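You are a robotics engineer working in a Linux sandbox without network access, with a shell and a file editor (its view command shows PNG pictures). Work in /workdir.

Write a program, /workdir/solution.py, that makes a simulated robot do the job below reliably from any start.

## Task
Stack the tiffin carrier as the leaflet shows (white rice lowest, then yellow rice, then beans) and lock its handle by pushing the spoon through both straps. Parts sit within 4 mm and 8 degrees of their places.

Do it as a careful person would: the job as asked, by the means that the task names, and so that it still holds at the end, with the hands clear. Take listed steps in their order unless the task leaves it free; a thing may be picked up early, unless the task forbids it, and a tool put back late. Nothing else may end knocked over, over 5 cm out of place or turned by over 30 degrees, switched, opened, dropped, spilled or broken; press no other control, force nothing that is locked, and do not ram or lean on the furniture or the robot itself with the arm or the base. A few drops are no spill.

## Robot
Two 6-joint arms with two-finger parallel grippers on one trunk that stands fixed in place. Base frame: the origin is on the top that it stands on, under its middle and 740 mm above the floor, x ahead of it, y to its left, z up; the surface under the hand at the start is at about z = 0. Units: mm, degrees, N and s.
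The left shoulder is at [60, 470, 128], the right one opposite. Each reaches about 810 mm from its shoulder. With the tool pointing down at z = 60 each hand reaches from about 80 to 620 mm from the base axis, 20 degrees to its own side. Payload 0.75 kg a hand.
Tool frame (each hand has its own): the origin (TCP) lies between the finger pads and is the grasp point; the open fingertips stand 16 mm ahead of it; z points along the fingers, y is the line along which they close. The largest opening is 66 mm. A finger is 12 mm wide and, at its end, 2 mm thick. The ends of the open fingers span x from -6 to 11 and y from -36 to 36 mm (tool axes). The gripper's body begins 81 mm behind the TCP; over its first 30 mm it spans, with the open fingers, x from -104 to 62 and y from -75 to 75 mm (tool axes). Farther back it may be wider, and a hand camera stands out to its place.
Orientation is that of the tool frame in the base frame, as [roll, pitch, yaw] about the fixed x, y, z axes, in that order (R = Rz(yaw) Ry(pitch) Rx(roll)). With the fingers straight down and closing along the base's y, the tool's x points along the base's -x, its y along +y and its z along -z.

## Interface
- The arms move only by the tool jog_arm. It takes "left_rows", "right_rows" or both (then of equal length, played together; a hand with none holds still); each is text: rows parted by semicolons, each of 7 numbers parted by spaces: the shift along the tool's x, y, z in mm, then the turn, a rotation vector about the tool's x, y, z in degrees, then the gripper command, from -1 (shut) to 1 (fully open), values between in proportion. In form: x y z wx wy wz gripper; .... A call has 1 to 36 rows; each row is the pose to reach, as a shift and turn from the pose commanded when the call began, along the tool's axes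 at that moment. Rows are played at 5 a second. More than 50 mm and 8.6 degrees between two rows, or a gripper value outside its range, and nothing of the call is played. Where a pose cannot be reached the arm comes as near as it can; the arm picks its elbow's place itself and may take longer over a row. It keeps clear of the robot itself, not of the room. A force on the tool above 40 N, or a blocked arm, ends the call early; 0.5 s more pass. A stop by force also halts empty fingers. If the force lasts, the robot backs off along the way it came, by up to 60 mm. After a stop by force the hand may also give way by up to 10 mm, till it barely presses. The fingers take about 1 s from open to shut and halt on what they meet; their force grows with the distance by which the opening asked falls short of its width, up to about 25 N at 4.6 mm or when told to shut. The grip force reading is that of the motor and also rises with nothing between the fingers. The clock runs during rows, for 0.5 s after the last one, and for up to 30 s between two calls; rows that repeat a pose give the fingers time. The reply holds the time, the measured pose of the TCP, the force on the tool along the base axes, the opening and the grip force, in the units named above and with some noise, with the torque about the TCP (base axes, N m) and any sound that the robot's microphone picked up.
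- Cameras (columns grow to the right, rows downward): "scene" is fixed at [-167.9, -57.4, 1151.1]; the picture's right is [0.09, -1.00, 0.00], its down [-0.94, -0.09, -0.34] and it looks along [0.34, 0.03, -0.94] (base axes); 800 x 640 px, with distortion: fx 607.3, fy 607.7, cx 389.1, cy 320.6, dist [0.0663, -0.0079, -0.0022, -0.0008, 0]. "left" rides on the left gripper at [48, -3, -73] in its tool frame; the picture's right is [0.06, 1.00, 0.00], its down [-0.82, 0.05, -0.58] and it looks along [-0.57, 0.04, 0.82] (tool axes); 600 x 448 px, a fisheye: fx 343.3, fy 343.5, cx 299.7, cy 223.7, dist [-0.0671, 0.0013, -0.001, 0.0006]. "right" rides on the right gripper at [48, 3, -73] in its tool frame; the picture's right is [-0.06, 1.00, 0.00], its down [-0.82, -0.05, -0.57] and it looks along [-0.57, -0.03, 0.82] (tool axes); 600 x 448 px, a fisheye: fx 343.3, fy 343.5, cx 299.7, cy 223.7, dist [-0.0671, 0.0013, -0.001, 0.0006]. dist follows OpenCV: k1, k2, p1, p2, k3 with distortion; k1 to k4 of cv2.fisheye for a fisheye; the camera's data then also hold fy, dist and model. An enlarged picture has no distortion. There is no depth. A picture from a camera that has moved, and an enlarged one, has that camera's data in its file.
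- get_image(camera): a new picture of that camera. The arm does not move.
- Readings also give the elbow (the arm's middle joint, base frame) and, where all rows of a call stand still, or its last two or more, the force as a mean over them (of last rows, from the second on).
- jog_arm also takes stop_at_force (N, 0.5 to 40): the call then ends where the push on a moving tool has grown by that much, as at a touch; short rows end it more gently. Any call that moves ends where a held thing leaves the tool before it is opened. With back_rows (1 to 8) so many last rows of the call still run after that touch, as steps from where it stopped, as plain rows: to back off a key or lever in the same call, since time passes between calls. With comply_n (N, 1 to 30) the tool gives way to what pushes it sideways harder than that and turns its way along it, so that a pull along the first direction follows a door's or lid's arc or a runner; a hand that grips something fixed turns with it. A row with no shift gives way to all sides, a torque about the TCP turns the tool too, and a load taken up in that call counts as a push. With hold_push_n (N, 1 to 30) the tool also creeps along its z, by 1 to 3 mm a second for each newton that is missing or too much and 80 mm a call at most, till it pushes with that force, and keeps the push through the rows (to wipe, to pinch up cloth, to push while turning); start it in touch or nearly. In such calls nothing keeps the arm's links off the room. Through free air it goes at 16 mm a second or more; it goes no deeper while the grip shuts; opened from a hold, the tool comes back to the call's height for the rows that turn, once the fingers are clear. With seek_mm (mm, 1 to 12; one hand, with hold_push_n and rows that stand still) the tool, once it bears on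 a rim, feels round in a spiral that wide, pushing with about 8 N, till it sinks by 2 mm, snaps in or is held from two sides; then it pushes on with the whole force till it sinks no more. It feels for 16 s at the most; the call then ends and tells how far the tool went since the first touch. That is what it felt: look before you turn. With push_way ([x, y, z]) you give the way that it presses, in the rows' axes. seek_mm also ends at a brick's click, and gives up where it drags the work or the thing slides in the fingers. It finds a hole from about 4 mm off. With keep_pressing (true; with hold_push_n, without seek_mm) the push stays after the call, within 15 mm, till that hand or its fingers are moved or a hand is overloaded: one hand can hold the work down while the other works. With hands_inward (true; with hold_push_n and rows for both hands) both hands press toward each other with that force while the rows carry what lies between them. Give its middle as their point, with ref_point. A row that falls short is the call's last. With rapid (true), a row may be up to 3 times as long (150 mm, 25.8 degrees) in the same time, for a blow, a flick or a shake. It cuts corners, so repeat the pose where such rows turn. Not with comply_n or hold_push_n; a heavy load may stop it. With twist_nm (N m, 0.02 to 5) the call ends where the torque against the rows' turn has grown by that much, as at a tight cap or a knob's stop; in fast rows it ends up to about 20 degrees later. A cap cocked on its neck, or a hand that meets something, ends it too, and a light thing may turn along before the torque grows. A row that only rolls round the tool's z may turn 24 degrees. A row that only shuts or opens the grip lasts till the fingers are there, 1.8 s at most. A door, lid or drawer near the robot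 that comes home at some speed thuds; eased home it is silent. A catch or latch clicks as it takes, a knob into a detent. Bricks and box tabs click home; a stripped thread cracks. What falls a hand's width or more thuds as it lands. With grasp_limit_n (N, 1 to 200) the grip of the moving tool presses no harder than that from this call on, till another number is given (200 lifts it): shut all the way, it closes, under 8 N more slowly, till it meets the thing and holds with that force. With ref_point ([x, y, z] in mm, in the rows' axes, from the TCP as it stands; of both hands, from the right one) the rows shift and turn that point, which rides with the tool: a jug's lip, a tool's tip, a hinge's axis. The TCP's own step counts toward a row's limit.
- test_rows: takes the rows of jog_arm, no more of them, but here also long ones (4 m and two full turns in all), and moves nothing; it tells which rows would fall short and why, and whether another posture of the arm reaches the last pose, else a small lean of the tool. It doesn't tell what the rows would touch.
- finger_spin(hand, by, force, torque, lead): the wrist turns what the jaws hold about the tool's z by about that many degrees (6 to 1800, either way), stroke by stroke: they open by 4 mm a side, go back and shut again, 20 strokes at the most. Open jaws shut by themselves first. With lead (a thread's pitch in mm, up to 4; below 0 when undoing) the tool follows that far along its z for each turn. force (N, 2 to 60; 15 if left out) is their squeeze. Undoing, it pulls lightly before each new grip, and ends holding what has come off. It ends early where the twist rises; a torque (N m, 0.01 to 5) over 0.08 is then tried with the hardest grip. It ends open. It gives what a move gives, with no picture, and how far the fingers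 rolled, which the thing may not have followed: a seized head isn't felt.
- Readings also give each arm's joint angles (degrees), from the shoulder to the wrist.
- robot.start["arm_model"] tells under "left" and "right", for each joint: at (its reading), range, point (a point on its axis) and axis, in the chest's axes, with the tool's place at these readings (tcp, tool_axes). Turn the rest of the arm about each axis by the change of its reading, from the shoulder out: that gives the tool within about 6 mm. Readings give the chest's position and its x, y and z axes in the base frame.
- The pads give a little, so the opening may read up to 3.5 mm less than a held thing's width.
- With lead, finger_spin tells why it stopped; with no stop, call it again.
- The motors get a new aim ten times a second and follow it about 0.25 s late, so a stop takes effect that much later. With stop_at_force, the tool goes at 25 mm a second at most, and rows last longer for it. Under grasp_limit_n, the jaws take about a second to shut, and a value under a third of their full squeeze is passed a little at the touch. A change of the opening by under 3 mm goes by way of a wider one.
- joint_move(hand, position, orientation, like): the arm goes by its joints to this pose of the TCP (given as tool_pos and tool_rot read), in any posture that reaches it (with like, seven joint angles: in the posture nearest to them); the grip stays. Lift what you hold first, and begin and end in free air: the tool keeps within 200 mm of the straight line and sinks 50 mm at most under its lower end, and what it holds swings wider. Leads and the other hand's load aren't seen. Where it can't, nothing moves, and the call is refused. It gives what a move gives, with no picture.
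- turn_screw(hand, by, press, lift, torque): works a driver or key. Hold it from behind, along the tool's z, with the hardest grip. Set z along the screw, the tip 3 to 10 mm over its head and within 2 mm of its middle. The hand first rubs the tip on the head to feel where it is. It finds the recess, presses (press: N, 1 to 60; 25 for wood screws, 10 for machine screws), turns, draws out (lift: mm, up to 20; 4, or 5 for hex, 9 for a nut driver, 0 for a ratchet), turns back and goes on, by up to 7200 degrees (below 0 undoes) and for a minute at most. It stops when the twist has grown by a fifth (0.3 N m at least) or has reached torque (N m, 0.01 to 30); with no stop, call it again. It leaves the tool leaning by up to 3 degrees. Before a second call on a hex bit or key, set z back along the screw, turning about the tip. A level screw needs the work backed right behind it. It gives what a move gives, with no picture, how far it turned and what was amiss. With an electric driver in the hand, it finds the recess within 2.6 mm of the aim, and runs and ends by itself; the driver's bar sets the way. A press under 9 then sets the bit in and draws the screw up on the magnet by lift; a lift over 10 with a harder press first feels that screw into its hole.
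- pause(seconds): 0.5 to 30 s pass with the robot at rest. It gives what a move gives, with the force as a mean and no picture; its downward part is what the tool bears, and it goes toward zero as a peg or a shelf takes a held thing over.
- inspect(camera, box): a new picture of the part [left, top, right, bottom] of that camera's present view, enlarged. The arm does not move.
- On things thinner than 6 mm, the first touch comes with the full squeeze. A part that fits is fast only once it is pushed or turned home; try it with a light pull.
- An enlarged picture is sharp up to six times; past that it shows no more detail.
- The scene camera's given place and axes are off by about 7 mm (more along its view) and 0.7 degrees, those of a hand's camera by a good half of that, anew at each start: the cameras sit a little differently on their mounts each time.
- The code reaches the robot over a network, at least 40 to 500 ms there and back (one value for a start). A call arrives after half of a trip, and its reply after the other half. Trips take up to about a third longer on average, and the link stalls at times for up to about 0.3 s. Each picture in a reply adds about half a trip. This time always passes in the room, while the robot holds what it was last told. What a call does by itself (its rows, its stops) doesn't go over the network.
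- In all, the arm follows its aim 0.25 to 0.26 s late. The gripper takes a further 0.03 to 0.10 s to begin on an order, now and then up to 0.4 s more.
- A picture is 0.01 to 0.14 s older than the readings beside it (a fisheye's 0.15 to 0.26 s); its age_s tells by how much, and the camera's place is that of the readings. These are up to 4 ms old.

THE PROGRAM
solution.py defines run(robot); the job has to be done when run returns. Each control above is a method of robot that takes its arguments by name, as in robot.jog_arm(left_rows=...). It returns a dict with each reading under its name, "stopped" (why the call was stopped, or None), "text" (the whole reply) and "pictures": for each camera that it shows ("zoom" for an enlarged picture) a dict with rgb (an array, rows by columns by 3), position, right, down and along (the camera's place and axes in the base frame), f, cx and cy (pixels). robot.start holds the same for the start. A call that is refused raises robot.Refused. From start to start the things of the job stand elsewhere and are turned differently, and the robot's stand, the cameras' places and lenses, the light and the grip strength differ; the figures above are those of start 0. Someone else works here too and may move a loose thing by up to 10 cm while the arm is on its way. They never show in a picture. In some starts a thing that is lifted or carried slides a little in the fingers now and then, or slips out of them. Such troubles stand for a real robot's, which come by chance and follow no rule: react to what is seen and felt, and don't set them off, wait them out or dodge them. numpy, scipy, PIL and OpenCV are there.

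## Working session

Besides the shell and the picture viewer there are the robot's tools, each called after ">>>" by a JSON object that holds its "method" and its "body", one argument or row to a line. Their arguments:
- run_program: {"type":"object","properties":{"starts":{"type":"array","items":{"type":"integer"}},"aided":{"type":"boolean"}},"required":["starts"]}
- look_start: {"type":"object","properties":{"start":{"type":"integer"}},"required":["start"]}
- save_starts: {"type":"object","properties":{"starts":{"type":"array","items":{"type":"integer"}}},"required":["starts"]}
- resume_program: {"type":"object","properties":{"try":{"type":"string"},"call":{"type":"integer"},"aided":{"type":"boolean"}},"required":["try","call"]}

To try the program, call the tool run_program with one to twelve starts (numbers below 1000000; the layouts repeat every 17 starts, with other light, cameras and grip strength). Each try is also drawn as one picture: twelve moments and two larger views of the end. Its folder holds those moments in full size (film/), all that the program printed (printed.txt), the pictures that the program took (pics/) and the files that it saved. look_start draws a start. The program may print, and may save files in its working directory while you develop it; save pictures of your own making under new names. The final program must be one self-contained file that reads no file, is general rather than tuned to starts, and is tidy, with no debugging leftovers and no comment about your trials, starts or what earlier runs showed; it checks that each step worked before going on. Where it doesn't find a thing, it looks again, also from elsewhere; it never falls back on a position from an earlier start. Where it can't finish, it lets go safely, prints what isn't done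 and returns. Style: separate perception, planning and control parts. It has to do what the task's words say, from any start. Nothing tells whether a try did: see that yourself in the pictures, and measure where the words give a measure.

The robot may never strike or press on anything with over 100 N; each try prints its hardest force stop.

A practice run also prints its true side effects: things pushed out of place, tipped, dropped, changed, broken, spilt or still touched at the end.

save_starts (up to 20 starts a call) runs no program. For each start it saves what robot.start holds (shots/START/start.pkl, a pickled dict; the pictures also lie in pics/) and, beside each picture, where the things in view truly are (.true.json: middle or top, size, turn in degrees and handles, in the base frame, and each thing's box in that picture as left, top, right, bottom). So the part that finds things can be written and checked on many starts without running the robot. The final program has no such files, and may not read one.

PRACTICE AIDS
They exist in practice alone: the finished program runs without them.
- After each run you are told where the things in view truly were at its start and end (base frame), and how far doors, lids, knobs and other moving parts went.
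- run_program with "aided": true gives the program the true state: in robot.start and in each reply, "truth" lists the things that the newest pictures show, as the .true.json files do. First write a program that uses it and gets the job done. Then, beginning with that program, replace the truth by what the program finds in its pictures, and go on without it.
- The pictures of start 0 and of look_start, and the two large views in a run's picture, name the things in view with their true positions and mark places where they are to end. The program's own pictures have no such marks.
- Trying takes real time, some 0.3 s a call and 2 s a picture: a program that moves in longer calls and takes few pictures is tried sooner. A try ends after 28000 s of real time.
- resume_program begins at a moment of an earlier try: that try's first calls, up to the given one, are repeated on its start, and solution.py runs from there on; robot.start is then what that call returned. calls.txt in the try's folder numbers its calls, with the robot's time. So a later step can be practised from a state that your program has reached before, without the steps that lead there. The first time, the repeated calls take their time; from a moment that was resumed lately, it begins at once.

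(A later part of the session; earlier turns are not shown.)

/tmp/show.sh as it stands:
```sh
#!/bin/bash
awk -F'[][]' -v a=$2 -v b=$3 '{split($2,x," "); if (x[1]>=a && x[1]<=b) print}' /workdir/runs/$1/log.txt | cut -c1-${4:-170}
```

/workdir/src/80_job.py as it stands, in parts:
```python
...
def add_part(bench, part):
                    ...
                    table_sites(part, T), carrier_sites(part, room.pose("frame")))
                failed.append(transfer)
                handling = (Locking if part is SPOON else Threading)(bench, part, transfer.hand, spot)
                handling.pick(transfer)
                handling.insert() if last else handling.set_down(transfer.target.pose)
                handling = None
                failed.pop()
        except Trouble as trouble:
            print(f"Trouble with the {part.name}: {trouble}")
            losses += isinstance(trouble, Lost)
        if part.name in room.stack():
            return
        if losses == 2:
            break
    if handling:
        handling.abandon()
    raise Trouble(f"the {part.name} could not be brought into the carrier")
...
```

```bash
cd /workdir/runs; for d in 01[6-9]_* 02*; do if grep -q "Giving up\|Traceback" $d/printed.txt 2>/dev/null; then echo "$d: $(grep -h Trouble $d/printed.txt | sed 's/Trouble with //' | cut -c1-70 | uniq | head -3 | tr '\n' '|')"; fi; done; cat ../src/30_fit.py
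```

```text
016_start14: the white rice: the left arm was stopped: stopped in row 6 (left hand)|the yellow rice: the left arm was stopped: stopped in row 17 (left han|the spoon: the spoon and the frame are not both to be seen|
016_start8: the beans: the beans is not where it was|the lid: no grip takes the lid to the carrier|
017_start16: the spoon: the spoon and the frame are not both to be seen|the spoon: the right arm was stopped: stopped in row 1 (right hand): t|the spoon: the fingers missed the spoon|
017_start31: the handle: the handle is not where it was|the spoon: the right arm was stopped: stopped in row 1 (right hand): t|the spoon: the left arm does not reach|
017_start48: the white rice: the white rice and the frame are not both to be seen|the spoon: the left hand cannot put the spoon down as it holds it|the spoon: the left arm does not reach|
018_start16: the spoon: the right arm was stopped: stopped in row 4 (right hand): t|the spoon: the spoon is not where it was|the spoon: the spoon is not held as it should be|
019_start70: the white rice: injected|the handle: the handle is not where it was|the spoon: injected|
019_start71: the yellow rice: injected|the spoon: injected|the spoon: the spoon and the frame are not both to be seen|
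019_start78: the white rice: the left arm finds no free way|the lid: injected|the spoon: injected|
020_start93: the white rice: the white rice is not where it was|the yellow rice: the left arm was stopped: stopped in row 7 (left hand|the yellow rice: not found: yellow rice|
021_start100: the white rice: the left arm was stopped: stopped in row 13 (left hand|the white rice: not found: white rice|
021_start103: 
021_start108: the white rice: the white rice has slid toward the fingertips|the white rice: the right arm was stopped: stopped in row 8 (right han|the white rice: the white rice is not where it was|
021_start98: the yellow rice: the left arm does not reach|the yellow rice: the yellow rice does not go over the straps|the spoon: the spoon is not held as it should be|
024_start117: the white rice: the white rice has left the hand|the white rice: not found: white rice|
# ----------------------------------------------------------------------------
# Perception: pictures and edge fitting
# ----------------------------------------------------------------------------

class Picture:
    """One camera picture with its lens model."""

    def __init__(self, data):
        self.rgb = np.ascontiguousarray(data["rgb"])
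        self.size = np.array(self.rgb.shape[1::-1])
        self.focal = np.array([data["f"], data.get("fy", data["f"])], float)
        self.centre = np.array([data["cx"], data["cy"]], float)
        self.fisheye = data.get("model") == "fisheye"
        self.dist = np.array(data.get("dist", [0, 0]), float)
        axes = np.array([data["right"], data["down"], data["along"]], float).T
        self.given_pose = pose(Rotation.from_matrix(axes).as_matrix(), data["position"])
        self._slopes = None

    def project(self, points):
        """Pixels of points in the camera's frame."""
        radial = np.hypot(points[..., 0], points[..., 1]) + 1e-9
        if self.fisheye:
            angle = np.arctan2(radial, points[..., 2])
            reach = angle * (1 + sum(k * angle ** (2 * i + 2) for i, k in enumerate(self.dist)))
        else:
            reach = np.minimum(radial / np.maximum(points[..., 2], 1e-3), 3.0)
            reach = reach * (1 + self.dist[0] * reach ** 2 + self.dist[1] * reach ** 4)
        return self.centre + self.focal * points[..., :2] * (reach / radial)[..., None]

    def shows(self, pixels, border=3):
        inside = ((pixels > border) & (pixels < self.size - 1 - border)).all(-1)
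        if self.fisheye:
            inside &= np.linalg.norm(pixels - self.centre, axis=-1) < 0.54 * self.size[0]
        return inside

    def sample(self, image, pixels):
        pixels = pixels.astype(np.float32)
        return cv2.remap(image, pixels[..., 0], pixels[..., 1], cv2.INTER_LINEAR, borderMode=cv2.BORDER_REPLICATE)

    def slopes(self):
        """Gradients of brightness and of two colour contrasts."""
        if self._slopes is None:
            r, g, b = np.log(self.rgb.astype(np.float32) + 20).transpose(2, 0, 1)
            layers = cv2.GaussianBlur(np.dstack([(r + g + b) / 3, b - r, g - (r + b) / 2]), (0, 0), 0.8)
            self._slopes = [cv2.Sobel(layers, -1, dx, 1 - dx, scale=1 / 8) for dx in (1, 0)]
        return self._slopes


class EdgeSearch:
    """The picture's edges found across each visible edge point of a posed shape.

    Offsets are in mm at the thing, and `rates` tells how a step of the shape
    (in its own frame) moves each point across its edge.
    """

    KEPT = 7

    def __init__(self, picture, shape, T, blockers, spread, least=1.5):
        eye = inverse(T)[:3, 3]
        points, tangents = shape.edges(eye)
        seen = apply(T, points)
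        keep = picture.shows(picture.project(seen))
        keep[keep] = ~shape.hides(eye, points[keep], -0.15)
        for other, other_T, margin in blockers:
            back = inverse(other_T)
            keep[keep] = ~other.hides(back[:3, 3], apply(back, seen[keep]), margin)
        keep &= np.abs((unit(points - eye) * tangents).sum(1)) < 0.96
        self.points, tangents, seen = points[keep], tangents[keep], seen[keep]
        self.count = len(seen)
        if self.count < 12:
            self.count = 0
            return
        self.pixels = picture.project(seen)
        by_axis = np.stack([picture.project(seen + 0.1 * axis) - self.pixels for axis in T[:3, :3].T], 2) * 10
        run = np.einsum("nij,nj->ni", by_axis, tangents)
        self.normals = unit(run)[:, ::-1] * [1, -1]
        across = np.einsum("ni,nij->nj", self.normals, by_axis)
        self.scale = np.linalg.norm(across, axis=1)
        across = unit(across)
        self.rates = np.c_[across, np.cross(self.points, across) * np.radians(1)]
        self.doubt = np.sqrt(np.einsum("ni,ij,nj->n", self.rates, spread, self.rates))
        self._find_edges(picture, run, np.clip(3 * self.doubt, least, 45) + 2 / self.scale)

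    def _find_edges(self, picture, run, reach):
        half = int(min((reach * self.scale).max(), 160)) + 2
        steps = np.arange(-half, half + 1)
        line = self.pixels[:, None] + steps[None, :, None] * self.normals[:, None]
        nx, ny = self.normals.T[:, :, None, None]
        stride = unit(run) * np.clip(0.5 * np.linalg.norm(run, axis=1), 1.0, 4.0)[:, None]
        across, power = 0, 0
        for k in (-1, 0, 1):
            gx, gy = (picture.sample(s, line + k * stride[:, None]) for s in picture.slopes())
            across = across + (gx * nx + gy * ny) / 3
            power = power + (gx ** 2 + gy ** 2).sum(2) / 3
        strength = np.linalg.norm(across, axis=2)
        weight = (strength ** 2 / (power + 1e-9)) ** 3 * strength ** 2 / (strength ** 2 + 0.012 ** 2)
        weight *= 0.75 + 0.25 * strength / (strength + 0.05)
        before, here, after = strength[:, :-2], strength[:, 1:-1], strength[:, 2:]
        offsets = (steps[1:-1] + 0.5 * (before - after) / np.minimum(before - 2 * here + after, -1e-9))
        offsets /= self.scale[:, None]
        peak = (here > before) & (here >= after) & picture.shows(line[:, 1:-1], 2) & (np.abs(offsets) < reach[:, None])
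        weight = np.where(peak, weight[:, 1:-1], 0)
        best = np.argsort(-weight, axis=1)[:, :self.KEPT]
        self.weights = np.take_along_axis(weight, best, 1)
        self.offsets = np.where(self.weights > 0, np.take_along_axis(offsets, best, 1), 1e3)
        self.reach = reach

    def _votes(self, moved, blur):
        """Each found edge's vote for points that have moved so far."""
        return self.weights * np.exp(-0.5 * ((self.offsets - moved[..., None]) / blur[:, None]) ** 2)

    def _blur(self, blur):
        return np.maximum(blur, 0.8 / self.scale)

    def support(self, step, blur=0.35):
        """For each point, from 0 to 1, how well an edge of the picture lies on it."""
        return self._votes(self.rates @ step, self._blur(blur)).max(1)

    def scores(self, steps, blur):
        """Summed support of many steps at once, less what clutter gives by chance."""
        blur = self._blur(blur)
        grid = np.linspace(-1, 1, int(np.clip(4 * (self.reach / blur).max(), 21, 241)))
        table = self._votes(grid[:, None] * self.reach, blur).max(2)
        table -= 0.7 * table.mean(0)
        table[[0, -1]] = 0
        index = np.clip(((steps @ self.rates.T) / self.reach + 1) * (len(grid) - 1) / 2 + 0.5, 0, len(grid) - 1)
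        return table[index.astype(int), np.arange(self.count)].sum(1)

    def equations(self, step, blur):
        """Weighted normal equations that draw the points to their nearest edges."""
        blur = self._blur(blur)
        votes = self._votes(self.rates @ step, blur)
        best = votes.argmax(1)[:, None]
        weight = np.take_along_axis(votes, best, 1)[:, 0] / (8 * blur ** 2)
        target = np.take_along_axis(self.offsets, best, 1)[:, 0]
        return (self.rates.T * weight) @ self.rates, self.rates.T @ (weight * target)


class Fit:
    """The pose of a shape in a camera's frame, from the edges in its pictures.

    `spread` is the covariance of the guess, as a step in the shape's frame.
    `blockers` are (shape, pose in the camera's frame, margin) that may hide it.
    `surprise` tells by how many standard deviations the fit departs from the guess.
    """

    def __init__(self, pictures, shape, guess, spread, blockers=()):
        self.T, self.quality, self.count, self.surprise = guess, 0.0, 0, 0.0
        self.information = np.zeros((6, 6))
        spread = spread + np.diag([1e-4] * 6)
        stiffness = np.linalg.inv(spread)
        window = spread
        for stage in range(4):
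            searches = [EdgeSearch(p, shape, self.T, blockers, window) for p in pictures]
            searches = [s for s in searches if s.count]
            if not searches:
                return
            home = to_step(inverse(self.T) @ guess)
            if stage < 2:
                starts, blur = self._hunt(searches, window, home, stiffness)
            else:
                starts, blur = [np.zeros(6)], 0.6
            settled = [self._settle(searches, start, blur, home, stiffness) for start in starts]
            _, step, self.information, pull = max(settled, key=lambda s: s[0])
            self.T = self.T @ from_step(step)
            window = np.linalg.inv(stiffness + self.information / (250 if stage == 0 else 10))
        moved = to_step(inverse(guess) @ self.T)
        self.surprise = np.sqrt(moved @ stiffness @ moved)
        self.pull = pull - self.information @ step
        self.points = np.concatenate([s.points for s in searches])
        self.support = np.concatenate([s.support(step) for s in searches])
        self.count, self.quality = len(self.support), float(self.support.mean())

    @staticmethod
    def _hunt(searches, window, home, stiffness):
        """Random search, from coarse to fine, for the few most promising steps."""
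        random = np.random.default_rng(0)
        root = np.linalg.cholesky(window)
        doubt = np.sqrt(np.mean(np.concatenate([s.doubt for s in searches]) ** 2))
        steps = random.normal(size=(2500, 6)) @ root.T
        steps[0] = 0
        rates = np.concatenate([s.rates for s in searches])
        blur = max(doubt / 4, 0.4)
        for _ in range(4):
            score = sum(s.scores(steps, blur) for s in searches)
            score -= np.einsum("ni,ij,nj->n", steps - home, stiffness, steps - home)
            best = steps[np.argsort(-score)[:60]]
            jitter = np.linalg.inv(np.linalg.inv(window) * 4 + rates.T @ rates / len(rates) / (0.6 * blur) ** 2)
            steps = np.r_[best, np.repeat(best, 20, 0) + random.normal(size=(1200, 6)) @ np.linalg.cholesky(jitter).T]
            blur = max(blur * 0.65, 0.4)
        starts = []
        for step in best:
            if len(starts) < 8 and all(np.abs(rates @ (step - other)).mean() > 0.7 * blur for other in starts):
                starts.append(step)
        return starts, blur * 1.3

    @staticmethod
    def _settle(searches, step, blur, home, stiffness):
        for blur in np.r_[np.geomspace(blur, 0.3, 8), [0.3] * 3]:
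            information, pull = map(sum, zip(*(s.equations(step, blur) for s in searches)))
            step = np.linalg.solve(information + stiffness, pull + stiffness @ home)
        score = sum(s.support(step).sum() for s in searches) - (step - home) @ stiffness @ (step - home)
        return score, step, information, pull
```

```bash
cd /workdir/runs; cat 020_start93/printed.txt | cut -c1-200; ls 020_start93 | head -5; grep -n "TROUBLE\|identify" 020_start93/log.txt | sed -n 1,30p | cut -c1-170; cat 021_start108/printed.txt | cut -c1-160; cat ../dev/t_marks.py; cat ../dev/t_refit.py; cat ../dev/lib.py
```

```text
Trouble with the white rice: the white rice is not where it was
Trouble with the yellow rice: the left arm was stopped: stopped in row 7 (left hand): the held thing left the tool; the commanded pose is now the measured one
Trouble with the yellow rice: not found: yellow rice
Trouble with the yellow rice: not found: yellow rice
Giving up: the yellow rice could not be brought into the carrier
Not in the carrier: yellow rice, beans, lid, handle, spoon
calls 343 sim 734s real 1799s
calls.txt
film
film.png
log.pkl
log.txt
6:[  8    13] == identify yellow rice [365. 460.]  yellow rice: n367 0.83 0.83 0.62 0.62
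7:[  9    13] == identify frame [290. 140.]  frame: n437 0.69 0.69 0.69 0.49 white rice: n297 0.23 0.23 0.23 0.23
10:[ 12    24] == identify beans [480. 130.]  beans: n423 0.82 0.82 0.68 0.68
11:[ 13    24] == identify handle [255. 300.]  handle: n325 0.75
14:[ 16    32] == identify lid [ 315. -170.]  white rice: n209 0.29 0.27 0.26 0.25 lid: n170 0.80
15:[ 17    32] == identify white rice [400. -45.]  white rice: n400 0.63 0.63 0.61 0.58
19:[ 21    42] == identify spoon [ 145. -145.]  spoon: n216 0.73
50:[ 43    94] == TROUBLE the white rice is not where it was
56:[ 47   102] == identify white rice [ 345. -105.]  white rice: n346 0.69 0.68 0.55 0.55
257:[142   334] == TROUBLE the left arm was stopped: stopped in row 7 (left hand): the held thing left the tool; the commanded pose is now the measured one
263:[146   340] == identify None [274.9 143.1]  yellow rice: n365 0.20 0.17 0.16 0.14
264:[147   340] == identify None [274.9 143.1]  yellow rice: n345 0.18 0.18 0.17 0.17
365:[243   534] == TROUBLE not found: yellow rice
469:[341   729] == TROUBLE not found: yellow rice
471:[342   732] == TROUBLE the yellow rice could not be brought into the carrier
Trouble with the white rice: the white rice has slid toward the fingertips
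Trouble with the white rice: the right arm was stopped: stopped in row 8 (right hand): the held thing left the tool; the commanded pose is now the measured one
Trouble with the white rice: the white rice is not where it was
Trouble with the white rice: the white rice is not held as it should be
Trouble with the spoon: the spoon has slid toward the fingertips
Trouble with the spoon: the right arm was stopped: stopped in row 5 (right hand): the force on the tool passed its limit at 41 N (the readings are from after th
Trouble with the spoon: the right hand cannot put the spoon down as it holds it
Trouble with the spoon: the right hand cannot put the spoon down as it holds it
Trouble with the spoon: the right hand cannot put the spoon down as it holds it
Trouble with the spoon: the right hand cannot put the spoon down as it holds it
Trouble with the spoon: the right hand cannot put the spoon down as it holds it
Trouble with the spoon: the right hand cannot put the spoon down as it holds it
Trouble with the spoon: the right hand cannot put the spoon down as it holds it
Trouble with the spoon: the right hand cannot put the spoon down as it holds it
Trouble with the spoon: the right hand cannot put the spoon down as it holds it
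Trouble with the spoon: the right hand cannot put the spoon down as it holds it
Giving up: the right arm was stopped: stopped in row 3 (right hand): the force on the tool passed its limit at 56 N (the readings are from after the stop); the 
Not in the carrier: spoon
calls 418 sim 821s real 2116s
# scores of the colour marks at the true places, for old and new colour borders
from lib import *
import re
def classify(rgb,new):
    r, g, b = np.log(cv2.GaussianBlur(rgb, (0, 0), 1.2).astype(np.float32) + 12).transpose(2, 0, 1)
    blue, green, light = b - r, g - (r + b) / 2, (r + g + b) / 3
    table = blue > min(0.15, np.percentile(blue, 90))
    blue, light = blue - np.median(blue[table]), light - np.median(light[table])
    if new==0: c=[(green > 0.15) & (blue < -1.15), green > 0.15, blue < -0.85, blue > -0.22, light > -0.65]
    elif new==1: c=[(green > 0.15) & (green+blue/2 < -0.16), green > 0.15, blue < -0.74, blue > -0.22, light > -0.65]
    else: c=[(green > 0.12) & (green+blue/2 < -0.19), green > 0.12, blue < -0.68, blue > -0.19, light > -0.65]
    return np.select(c,[YELLOW, GREEN, WOOD, TABLE, PLAIN], DARK).astype(np.uint8)
res={}
for d in sorted(glob.glob('/workdir/runs/0*')):
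    if not os.path.exists(d+'/log.txt') or not os.path.exists(d+'/pics/000_left.json'): continue
    t=open(d+'/log.txt').read()
    m=re.search(r"\[ *(\d+) +\d+\] == found (\{.*\})",t); o=re.search(r"== offsets (\{.*\})",t)
    if not m or not o: continue
    found=eval(m.group(2)); off=eval(o.group(1),{'array':np.array}); last=int(m.group(1))
    if d.endswith('103'): found['yellow rice']=[381,474,0,61]
    for hand in HANDS:
        fs=[f for f in sorted(glob.glob(d+f'/pics/*_{hand}.png')) if 0<int(os.path.basename(f)[:3])<=last+12]
        ax=dict(left=([0.06,1,0],[-0.82,0.05,-0.58],[48,-3,-73]),right=([-0.06,1,0],[-0.82,-0.05,-0.57],[48,3,-73]))[hand]
        r=unit(np.array(ax[0],float)); dn=np.array(ax[1],float); dn=unit(dn-r*(r@dn)); M=pose(np.c_[r,dn,np.cross(r,dn)],ax[2])
        for f in fs[:5]:
            p=load(f); q=joints(hand,p.given_pose@inverse(M)); C=tool_pose(hand,q+off[hand])@M
            for new in range(3):
                v=View.__new__(View); v.lens=p; v.colours=classify(p.rgb,new)
                for mk in MARKS[:-1]:
                    if mk.name not in found: continue
                    x,y,_,yaw=found[mk.name]
                    D=np.array([(a,b,0) for a in range(-24,25,4) for b in range(-24,25,4)],float)
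                    sc=np.ones(len(D))
                    for P,col in mk.groups:
                        c=v.at(apply(inverse(C),apply(standing(x,y,yaw),P)[None]+D[:,None]))
                        sc*=np.isin(c,col).sum(1)/np.maximum((c<mk.blind).sum(1),0.8*len(P))
                    res.setdefault((mk.name,os.path.basename(d),hand),np.zeros(3))
                    e=res[mk.name,os.path.basename(d),hand]; e[new]=max(e[new],sc.max())
for mk in MARKS[:-1]:
    runs=sorted({k[1] for k in res if k[0]==mk.name})
    A=np.array([np.max([res.get((mk.name,r,h),np.zeros(3)) for h in HANDS],0) for r in runs])
    print(mk.name,len(A)); 
    for new in range(3): print('   ',new,np.sort(A[:,new])[:8],np.median(A[:,new]).round(2),runs[A[:,new].argmin()])
from lib import *
d=sys.argv[1]; want=list(map(int,sys.argv[2:]))
fits,_=pickle.load(open(d+'/log.pkl','rb'))
ns=[int(l.split()[0]) for l in open(d+'/calls.txt') if 'inspect' in l]
m=dict(zip(ns,sorted(glob.glob(d+'/pics/*_zoom.png'))))
for f in fits:
    if f['name']!='spoon' or f['n'] not in want: continue
    pic=load(m[f['n']]); back=inverse(f['cam']); h=f['hand']
    bl=[(SHAPES[n],back@T,0.6) for n,T in f['poses'].items() if n not in('spoon','leaflet','block')]
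    bl+=[(s,back@T,3.0) for s,T in arm_bodies(other(h),f['joints'][other(h)],f['opening'][other(h)])]
    bl.append((finger_shape(round(f['opening'][h])),back@tool_pose(h,f['joints'][h]),1.5))
    for sp in (f['spread'],f['spread']+MOVED):
        g=Fit([pic],SPOON.shape,f['guess'],sp,bl)
        print(f['n'],h,f"old q{f['q']:.2f} new q{g.quality:.2f} n{g.count}",to_step(inverse(f['guess'])@g.T))
import glob, json, pickle, os, sys
_src=''.join(open(f).read() for f in sorted(glob.glob('/workdir/src/*.py')))
exec(compile(_src,'solution_all','exec'),globals())
def load(f):
    d=json.load(open(f[:-4]+'.json')); d['rgb']=cv2.imread(f)[:,:,::-1]; return Picture(d)
def overlay(pic,fits,scale=1):
    im=cv2.resize(pic.rgb[:,:,::-1],None,fx=scale,fy=scale,interpolation=cv2.INTER_CUBIC).copy()
    for shape,T,bl in fits:
        s=EdgeSearch(pic,shape,T,bl,np.eye(6)*1e-4)
        if not s.count: continue
        for p,w in zip(s.pixels,s.support(np.zeros(6))):
            c=tuple(int(v) for v in ((p+0.5)*scale-0.5)*16)
            cv2.circle(im,c,18,(0,255,0) if w>0.35 else (0,0,255),-1,cv2.LINE_AA,4)
    return im
def mont(ims,cols,out,sc=1):
    ims=[cv2.resize(i,None,fx=sc,fy=sc,interpolation=cv2.INTER_AREA) for i in ims] if sc!=1 else ims
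    H=max(i.shape[0] for i in ims);W=max(i.shape[1] for i in ims)
    M=np.zeros(((len(ims)+cols-1)//cols*H,cols*W,3),np.uint8)
    for k,i in enumerate(ims):
        r,c=divmod(k,cols); M[r*H:r*H+i.shape[0],c*W:c*W+i.shape[1]]=i
    cv2.imwrite(out,M)
np.set_printoptions(precision=2,suppress=True,linewidth=180)
```

View /workdir/runs/020_start93/film.png

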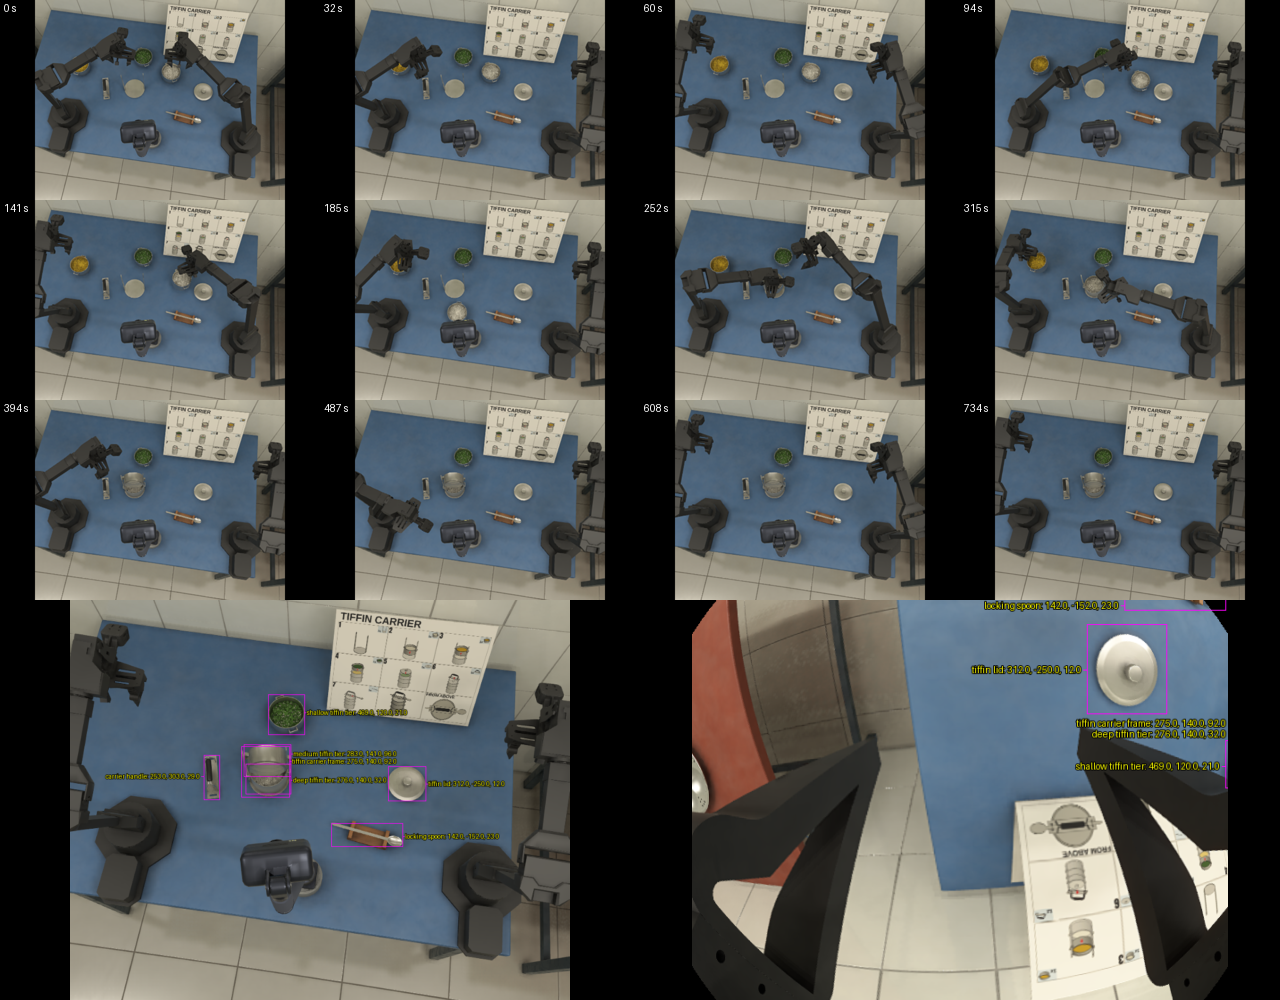

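```bash
cd /workdir/runs; cat 024_start111/printed.txt | cut -c1-160; grep -n "== plan\|TROUBLE" 024_start111/log.txt | cut -c1-170; cat 024_start116/printed.txt | cut -c1-160; grep -n "== plan\|TROUBLE" 024_start116/log.txt | cut -c1-170
```

```text
Trouble with the spoon: the right hand cannot put the spoon down as it holds it
The carrier is stacked and locked.
calls 431 sim 779s real 1959s
42:[ 38    68] == plan white rice right cost 0.6 tilt 0 at [ 5.3 50.8 41. ] last True [ 420.1 -104.3    3. ]
173:[ 93   156] == plan yellow rice left cost 0.4 tilt 0 at [ 0.  51.1 33. ] last False [270. -50.   0.]
203:[114   211] == plan yellow rice right cost 0.4 tilt 0 at [-5.3 50.8 33. ] last True [ 420.5 -104.9   56.9]
336:[162   301] == plan beans left cost 0.2 tilt 0 at [ 0.  51.1 25. ] last False [270. -50.   0.]
362:[182   353] == plan beans right cost 0.2 tilt 0 at [ 0.  51.1 25. ] last True [ 420.5 -104.7  103. ]
485:[229   439] == plan lid right cost 3.5 tilt 8 at [ 0.3  0.  13.8] last True [ 419.8 -104.9  140.6]
607:[276   515] == plan handle right cost 0.6 tilt 18 at [-3.9 -1.9 37. ] last True [ 420.2 -104.4  165. ]
739:[324   594] == plan spoon right cost 6.6 tilt 4 at [40.4  0.  -9.8] last True [407.9 -99.5 172.1]
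756:[335   628] == TROUBLE the right hand cannot put the spoon down as it holds it
768:[343   642] == plan spoon right cost 8.1 tilt 4 at [40.4  0.  -9.8] last True [408.  -99.6 172.1]
Trouble with the spoon: the spoon has slid toward the fingertips
Trouble with the spoon: the left arm finds no free way
Trouble with the spoon: the left arm finds no free way
Trouble with the spoon: the left arm finds no free way
Trouble with the spoon: the left arm finds no free way
Trouble with the spoon: the left arm finds no free way
Trouble with the spoon: the left arm finds no free way
Trouble with the spoon: the left arm finds no free way
Trouble with the spoon: the left arm finds no free way
The carrier is stacked and locked.
calls 602 sim 1189s real 2728s
44:[ 41    53] == plan white rice left cost 0.5 tilt 0 at [-5.3 50.8 41. ] last True [266.7  74.5   2.8]
150:[ 90   124] == plan yellow rice left cost 0.3 tilt 0 at [-5.3 50.8 33. ] last True [266.4  74.5  56.8]
275:[135   198] == plan beans left cost 0.2 tilt 0 at [ 0.  51.1 25. ] last True [266.4  74.4 102.8]
385:[177   263] == plan lid right cost 2.8 tilt 0 at [ 0.   0.  13.8] last False [170. -50.   0.]
411:[197   312] == plan lid left cost 2.8 tilt 0 at [ 0.   0.  13.8] last True [266.5  74.3 140.4]
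436:[213   346] == TROUBLE the left arm finds no free way
548:[251   403] == plan handle left cost 0.1 tilt 0 at [ 0.   0.  36.3] last True [266.3  73.7 164.8]
666:[299   472] == plan spoon right cost 16.1 tilt 16 at [-33.5  -0.   -6.2] last False [ 120.  -100.     4.8]
683:[311   504] == TROUBLE the spoon has slid toward the fingertips
695:[318   518] == plan spoon right cost 16.9 tilt 16 at [-33.5   0.   -6.2] last False [ 120.  -100.     4.8]
721:[338   569] == plan spoon left cost 10.3 tilt 0 at [41.  0. -7.] last True [277.5  73.9 172.1]
745:[352   610] == TROUBLE the left arm finds no free way
748:[353   624] == TROUBLE the left arm finds no free way
759:[360   643] == plan spoon left cost 10.6 tilt 0 at [41.  0. -7.] last True [278.7  73.6 171.8]
781:[372   671] == TROUBLE the left arm finds no free way
784:[373   686] == TROUBLE the left arm finds no free way
795:[380   705] == plan spoon left cost 11.9 tilt 0 at [41.  0. -7.] last True [279.1  73.5 171.7]
817:[393   735] == TROUBLE the left arm finds no free way
821:[395   750] == TROUBLE the left arm finds no free way
832:[402   769] == plan spoon left cost 13.2 tilt 0 at [41.  0. -7.] last True [279.3  73.6 171.6]
853:[414   796] == TROUBLE the left arm finds no free way
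856:[415   810] == TROUBLE the left arm finds no free way
867:[422   827] == plan spoon left cost 14.6 tilt 0 at [41.  0. -7.] last True [279.4  73.5 171.6]
891:[436   856] == TROUBLE the left arm finds no free way
894:[437   870] == TROUBLE the left arm finds no free way
905:[444   888] == plan spoon left cost 16.1 tilt 0 at [41.  0. -7.] last True [279.5  73.4 171.6]
929:[458   916] == TROUBLE the left arm finds no free way
932:[459   929] == TROUBLE the left arm finds no free way
943:[466   947] == plan spoon left cost 17.5 tilt 0 at [41.  0. -7.] last True [279.5  73.4 171.6]
967:[480   976] == TROUBLE the left arm finds no free way
970:[481   990] == TROUBLE the left arm finds no free way
981:[488  1008] == plan spoon left cost 19.0 tilt 0 at [41.  0. -7.] last True [279.6  73.3 171.6]
1005:[503  1040] == TROUBLE the left arm finds no free way
1009:[505  1056] == TROUBLE the left arm finds no free way
1020:[512  1074] == plan spoon left cost 19.3 tilt 8 at [79.9 -0.  -7.6] last True [279.6  73.4 171.6]
```

```bash
cd /workdir/runs; for d in 024_*; do echo "$d: $(tail -1 $d/printed.txt) | $(grep -h Trouble $d/printed.txt | sed 's/Trouble with //' | cut -c1-70 | uniq -c | tr -s ' ' | tr '\n' '|')"; done
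```

```text
024_start109: calls 401 sim 709s real 1810s | 
024_start110: calls 395 sim 745s real 1880s | 
024_start111: calls 431 sim 779s real 1959s |  1 the spoon: the right hand cannot put the spoon down as it holds it|
024_start112: calls 372 sim 552s real 1583s |  1 the white rice: the white rice is not where it was|
024_start113: calls 432 sim 725s real 1904s |  1 the yellow rice: the yellow rice has slid toward the fingertips|
024_start114: calls 361 sim 682s real 1719s | 
024_start115: calls 503 sim 836s real 2032s |  1 the lid: the right arm was stopped: stopped in row 10 (right hand): th| 1 the handle: the right arm was stopped: stopped in row 4 (left hand): t|
024_start116: calls 602 sim 1189s real 2728s |  1 the spoon: the spoon has slid toward the fingertips| 8 the spoon: the left arm finds no free way|
024_start117: calls 289 sim 437s real 1110s |  1 the white rice: the white rice has left the hand| 2 the white rice: not found: white rice|
024_start120: calls 405 sim 686s real 1776s | 
024_start125: calls 416 sim 657s real 1785s | 
024_start132: calls 649 sim 1068s real 2556s |  1 the white rice: the white rice has left the hand| 1 the white rice: the white rice is not where it was| 1 the yellow rice: the left arm was stopped: stopped in row 14 (left han| 1 the yellow rice: the yellow rice does not go over the straps|
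```

```bash
cd /workdir; /tmp/show.sh 024_start116 338 361 200; /tmp/show.sh 024_start116 209 216 200;  /tmp/show.sh 024_start111 324 344 200
```

```text
[338   569]    fit r spoon       q0.89 n325 d[ 0.6  0.3  2.4  0.1 -0.7  0. ] sd[6.7 6.4 5.1 1.1 1.2 3.2]
[338   569] == plan spoon left cost 10.3 tilt 0 at [41.  0. -7.] last True [277.5  73.9 172.1]
[338   569] == pick spoon
[338   569] == park  right
[339   584]  move r 22 want[-88.79 -12.29 -34.25  11.29  61.36 -35.97] miss[-0.1  -0.49 -0.08  0.1   0.16 -0.43] xyz[-1.9 -0.   2.4] sag[-0.04 -0.73 -0.66  0.08 -0.08 -0.18] F[-0. -0. -4.] w65.7
[340   591]  move l 26 want[-66.92  22.25 -30.43   0.81  10.02  39.23] miss[ 0.34  0.82  0.06 -0.22 -0.31  0.25] xyz[ 2.8 -3.3 -5. ] sag[ 0.07  0.29 -0.78 -0.4  -0.32  0.43] F[-1.  5. -5.] w44.0
[341   595]  move l 16 want[-15.34  43.69 -18.14   0.1  -26.12  -0.79] miss[-0.22  0.7  -0.59  0.03  0.28  0.03] xyz[-1.9 -1.  -3.6] sag[-0.3  -0.53 -0.85 -0.14 -0.    0.2 ] F[ 0.  9. -1.] w44.0
[342   595]    fit l spoon       q0.85 n326 d[ 1.9 -1.7 -0.1 -0.3 -0.7 -0.3] sd[5.3 6.1 6.8 1.8 2.2 1.4]
[343   597]  move l  6 want[ 0.28  0.99  6.43  0.73 -7.41  0.12] miss[-0.17 -0.03 -0.24 -0.07 -0.    0.24] xyz[-1.7 -1.4  1.5] sag[-0.09 -1.02 -0.67 -0.09 -0.01  0.21] F[ 1. -0.  3.] w44.0
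[344   597]    fit l spoon       q0.85 n274 d[ 0.4 -0.1 -0.  -0.3  0.2  0.1] sd[2.2 2.4 3.3 1.6 0.6 0.5]
[344   597] == close_on spoon
[345   599]  move l  4 want[ 0.25  1.38  3.21  0.25 -4.49 -0.37] miss[-0.01  0.35 -0.59  0.13  0.39 -0.24] xyz[ 0.5 -0.7 -0.4] sag[ 0.1  -0.74 -0.88  0.02  0.27 -0.01] F[-0.  0.  4.] w44.0
[346   599]    fit l spoon       q0.87 n276 d[ 0.3 -0.3 -0.1 -0.1  0.2  0. ] sd[1.9 2.  2.7 1.5 0.5 0.4]
[347   601]  jaws left 0 -> 7.0
[348   603]  move l  9 want[ 0.   -2.3  -4.09 -0.04  6.39  0.2 ] miss[0.16 0.82 0.06 0.03 0.11 0.15] xyz[ 1.4  1.9 -8.1] sag[ 0.1  -0.74 -0.88  0.02  0.27 -0.01] F[-0. -1. -3.] w7.0
[349   603]    fit l spoon       q0.83 n242 d[-1.2 -0.1  0.  -0.2  0.2  0.1] sd[1.5 1.6 1.7 2.  1.6 1.5]
[349   603] == insert spoon
[349   603] == line_up spoon
[349   603] == post_watcher spoon
[350   610]  move r 26 want[ 45.    19.35   9.72  53.9  -53.89 -76.5 ] miss[ 0.11  0.48  0.31 -0.38 -0.42  0.28] xyz[ 0.9  0.2 -6.3] sag[ 0.06 -0.23 -0.24 -0.04 -0.28  0.16] F[-1. -0.  2.] w65.7
[351   610]    fit r frame       q0.59 n264 d[-3.1 -0.1 -0.4  0.2  1.6 -0.7] sd[7.9 4.9 6.3 0.9 1.1 1.1]
[351   610]    wide r frame       q0.59 n264 d[-3.1 -0.1 -0.4  0.2  1.7 -0.6]
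[351   610]    fit r handle      q0.65 n375 d[ 1.8 -0.1  0.  -0.   1.   0.6] sd[0.6 0.6 0.6 0.3 0.5 0.5]
[351   610]    wide r handle      q0.65 n377 d[ 1.9 -0.3 -0.  -0.   1.   0.9]
[352   610]    fit l spoon       q0.85 n241 d[-0.1  0.1 -0.  -0.1 -0.  -0.1] sd[0.4 0.3 0.5 1.8 0.5 0.2]
[352   610] == TROUBLE the left arm finds no free way
[352   610] == park  right
[353   624]  move r 26 want[-45.17 -19.23  -9.33 -53.33  54.2   76.59] miss[-0.26 -0.69  0.23  0.58  0.18 -0.15] xyz[-3.3  0.9  1.6] sag[-0.13 -0.79 -0.47  0.42  0.08 -0.32] F[ 1.  0. -2.] w65.7
[353   624] == TROUBLE the left arm finds no free way
[353   624] == recover spoon
[353   624] == set_down spoon
[354   633]  move l  2 want[ 0.22  0.6   0.08 -0.79 -0.55  0.18] miss[-0.15 -0.13  0.43  0.06 -0.06 -0.17] xyz[-1.4  1.3 -1. ] sag[-0.14 -1.16 -0.46  0.01  0.07 -0.28] F[-2.  6. -0.] w7.0
[355   633]    fit l spoon       q0.83 n241 d[-0.   0.1 -0.  -0.1  0.  -0.1] sd[0.3 0.2 0.5 1.6 0.5 0.2]
[356   635]  move l  5 want[ 0.21  1.59  1.26 -0.16 -2.95  0.14] miss[ 0.09  0.34 -1.01 -0.26  0.4  -0.1 ] xyz[ 0.3 -2.6  1.8] sag[ 0.05 -0.8  -1.36 -0.1   0.45 -0.05] F[0. 0. 1.] w7.0
[357   638]  move l  7 want[-0.09  0.51  2.11  0.27 -2.35  0.07] miss[ 0.07  0.48 -1.24  0.02  0.92  0.08] xyz[ 1.  -1.6  1.7] sag[ 0.1  -0.74 -0.88  0.02  0.27 -0.01] F[ 0. -5.  8.] w7.0
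[357   638] == release spoon 75.0
[358   640]  jaws left 44 -> 43.3
[359   643]  move l 16 want[ -0.1   -1.99 -10.75  -0.02  12.74   0.07] miss[ 0.01  0.87  0.13  0.23  0.1  -0.06] xyz[ 0.7  1.6 -8.9] sag[ 0.1  -0.74 -0.88  0.02  0.27 -0.01] F[ 1. -2. -2.] w43.8
[360   643]    fit l spoon       q0.85 n290 d[-0.1  0.7  0.1 -0.2 -0.6 -0. ] sd[6.7 7.1 6.9 1.2 1.3 3.2]
[360   643] == plan spoon left cost 10.6 tilt 0 at [41.  0. -7.] last True [278.7  73.6 171.8]
[360   643] == pick spoon
[360   643] == park  right
[361   656]  move l  2 want[ 0.32 -1.36  0.68  0.64 -1.08 -0.37] miss[ 0.04  0.34 -1.13  0.03  0.42  0.1 ] xyz[ 0.8 -2.3  2.6] sag[ 0.09 -1.36 -1.47 -0.11  0.46  0.09] F[  1. -14.   0.] w43.8
[209   337]    fit l lid         q0.82 n146 d[0.  0.  0.2 0.  0.1 0. ] sd[1.2 1.3 1.8 1.5 1.6 3.5]
[209   337] == insert lid
[209   337] == line_up lid
[209   337] == post_watcher lid
[210   342]  move r 16 want[ 19.93  20.8  -15.71  20.28  -9.44 -36.58] miss[-0.05  0.83 -0.2  -0.1   0.1   0.35] xyz[ 2.7  0.3 -4.3] sag[-0.05 -0.07 -0.59  0.21 -0.08  0.07] F[-6. -3. -4.] w65.4
[211   346]  move r 16 want[ 22.33  22.42 -17.36  22.78 -10.65 -41.25] miss[-0.11 -0.01  0.25 -0.02 -0.01  0.19] xyz[ 0.5 -0.9 -1.4] sag[-0.01 -0.92 -0.4   0.33 -0.17 -0.28] F[-6. -6. -3.] w65.4
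[212   346]    fit r frame       q0.64 n252 d[-0.2 -0.3  0.   0.   0.1 -0. ] sd[8.  6.1 6.2 0.9 1.  1. ]
[212   346]    wide r frame       q0.64 n251 d[-0.2 -0.3  0.   0.   0.1 -0. ]
[212   346]    fit r beans       q0.77 n324 d[ 0.3 -0.5  0.3 -0.1  0.  -0.1] sd[0.5 0.9 0.5 0.4 0.3 0.5]
[213   346]    fit l lid         q0.81 n146 d[ 0.  0.  0. -0.  0.  0.] sd[0.4 0.3 0.4 0.5 0.6 3.5]
[213   346] == TROUBLE the left arm finds no free way
[213   346] == park  right
[214   358]  move r 16 want[-22.29 -22.66  17.41 -22.62  10.34  40.76] miss[ 0.11 -0.12 -0.28 -0.05 -0.12 -0.41] xyz[0.4 0.7 2.2] sag[ 0.02 -0.93 -0.6   0.43 -0.23 -0.65] F[6. 2. 4.] w65.4
[215   361]  move r 16 want[-20.1  -20.22  15.9  -20.25   9.4   36.97] miss[-0.07 -0.77  0.15  0.36 -0.05 -0.18] xyz[-2.5  0.9  2.3] sag[-0.1  -0.85 -0.31  0.44 -0.08 -0.17] F[4. 0. 3.] w65.4
[216   367]  move l 12 want[  0.09  -9.49  -4.36   0.    13.74 -30.82] miss[-0.15  0.51  0.11  0.14  0.1  -0.48] xyz[-0.9  0.  -5.1] sag[-0.14 -1.09 -0.44  0.    0.   -0.17] F[ 1. -2. -4.] w22.8
[324   594]  move r  2 want[ 0.    0.97 -4.52 -0.05  3.48 -0.69] miss[-0.   -0.39  0.92  0.09 -0.57 -0.03] xyz[-0.7 -0.4 -1.4] sag[ 0.04 -0.73 -1.26  0.07  0.26 -0.16] F[-7. -9. -6.] w37.9
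[324   594] == plan spoon right cost 6.6 tilt 4 at [40.4  0.  -9.8] last True [407.9 -99.5 172.1]
[324   594] == pick spoon
[324   594] == park  left
[325   611]  move l 26 want[ 34.39 -46.76  28.04  51.73  39.1  -75.17] miss[ 0.35 -1.03  0.07 -0.08 -0.35  0.21] xyz[-2.2  1.1  3.8] sag[ 0.01 -1.04 -0.7  -0.08  0.1  -0.3 ] F[ 3. -0.  2.] w65.8
[326   613]  move r  4 want[ 0.   -9.84  7.6  -0.05  2.2  -0.44] miss[ 0.12  0.75 -1.42  0.05  0.76 -0.18] xyz[0.5 2.5 1.4] sag[-0.05 -0.46 -1.85  0.02  0.85 -0.06] F[7. 9. 4.] w43.7
[327   618]  move r 19 want[-17.56 -30.11  72.32  14.59 -35.99  59.  ] miss[-0.16 -1.01 -0.07  0.09  0.03 -0.29] xyz[ 0.8 -0.1  5.2] sag[-0.15 -1.22 -0.42 -0.03  0.07  0.13] F[ 2.  2. -0.] w43.7
[328   618]    fit r spoon       q0.87 n263 d[ 2.4 -0.3  0.7  0.1 -0.6 -0.3] sd[4.5 5.  5.3 1.7 2.1 1.1]
[329   620]  move r  7 want[ 0.79  6.35  4.65 -0.35 -9.7   0.85] miss[-0.18  0.33 -0.1  -0.18 -0.04  0.21] xyz[ 1.1 -0.9 -1.1] sag[ 0.02 -0.09 -0.47 -0.08 -0.03  0.41] F[ 1. -1.  2.] w43.7
[330   620]    fit r spoon       q0.87 n269 d[ 0.6  0.2  0.2  0.2  0.1 -0.2] sd[2.1 2.3 2.1 1.5 0.6 0.6]
[330   620] == close_on spoon
[331   623]  move r  4 want[ 0.31  3.61  2.44  0.43 -6.47 -0.3 ] miss[ 0.14  0.37 -0.25  0.33 -0.01 -0.17] xyz[ 0.2  1.9 -0.7] sag[ 0.12 -0.36 -0.42  0.11 -0.04  0.2 ] F[0. 1. 3.] w43.7
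[332   623]    fit r spoon       q0.85 n264 d[ 0.6  0.3 -0.1  0.2  0.1 -0.1] sd[1.7 1.9 1.7 1.4 0.4 0.5]
[333   625]  jaws right 0 -> 7.2
[334   628]  move r  9 want[ 0.   -5.65 -3.96 -0.48  9.59  0.76] miss[ 0.03 -0.01  0.44  0.26 -0.06 -0.12] xyz[-2.6 -0.7 -1.9] sag[ 0.12 -0.36 -0.42  0.11 -0.04  0.2 ] F[ 1.  0. -4.] w7.2
[335   628]    fit r spoon       q0.77 n 99 d[-0.2 -0.1 -0.   0.1  0.   0. ] sd[1.2 1.1 1.6 2.  1.6 1.5]
[335   628] == insert spoon
[335   628] == line_up spoon
[335   628] == TROUBLE the right hand cannot put the spoon down as it holds it
[335   628] == recover spoon
[335   628] == set_down spoon
[336   630]  move r  2 want[-0.44  1.59  0.1   0.63 -1.75 -0.83] miss[ 0.05  0.59 -0.29  0.09  0.18  0.35] xyz[ 0.2  0.8 -1.6] sag[-0.03 -0.17 -0.99 -0.06  0.    0.27] F[-3.  0.  0.] w7.2
[337   630]    fit r spoon       q0.78 n 99 d[-0.  -0.   0.   0.1  0.   0. ] sd[0.5 0.5 1.3 1.9 1.1 0.4]
[338   632]  move r  5 want[-0.18  2.62  2.22  0.32 -5.28 -0.93] miss[-0.11  0.33 -0.82 -0.02  0.03 -0.27] xyz[4.5 2.3 1.9] sag[-0.2  -0.58 -0.85 -0.08 -0.23 -0.13] F[0. 2. 3.] w7.2
[339   635]  move r  8 want[ 0.11  2.01  2.09  0.29 -3.63 -0.12] miss[-0.06 -0.65 -0.59  0.33  0.43  0.16] xyz[2.8 2.6 5.5] sag[ 0.12 -0.36 -0.42  0.11 -0.04  0.2 ] F[-1. -2. 17.] w7.2
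[340   636]  move r  1 want[-0.   -0.07 -0.04 -0.01  0.11  0.01] miss[ 0.07  0.02  0.01 -0.11 -0.11  0.24] xyz[ 0.2  0.2 -0.1] sag[ 0.12 -0.36 -0.42  0.11 -0.04  0.2 ] F[ 2. -0.  1.] w7.2
[340   636] == release spoon 75.0
[341   638]  jaws right 44 -> 43.9
[342   642]  move r 16 want[-0.98 -9.58 -6.8  -0.87 16.39  0.55] miss[ 0.15  0.04  0.48  0.08 -0.26  0.34] xyz[-2.1 -0.2 -2.5] sag[ 0.12 -0.36 -0.42  0.11 -0.04  0.2 ] F[-1.  1. -4.] w43.9
[343   642]    fit r spoon       q0.86 n268 d[ 0.1 -1.   1.8  0.3 -1.5 -0.2] sd[6.1 6.5 4.2 1.2 1.1 3.2]
[343   642] == plan spoon right cost 8.1 tilt 4 at [40.4  0.  -9.8] last True [408.  -99.6 172.1]
[343   642] == pick spoon
[343   642] == park  left
[344   656]  move r  2 want[ 1.11  0.69 -1.72 -2.19  1.98  2.  ] miss[-0.25  0.49 -0.32 -0.05  0.19 -0.14] xyz[ 1.6 -0.6 -0.8] sag[-0.11 -0.25 -1.02  0.03  0.2  -0.06] F[-3. -4. -2.] w43.9
```

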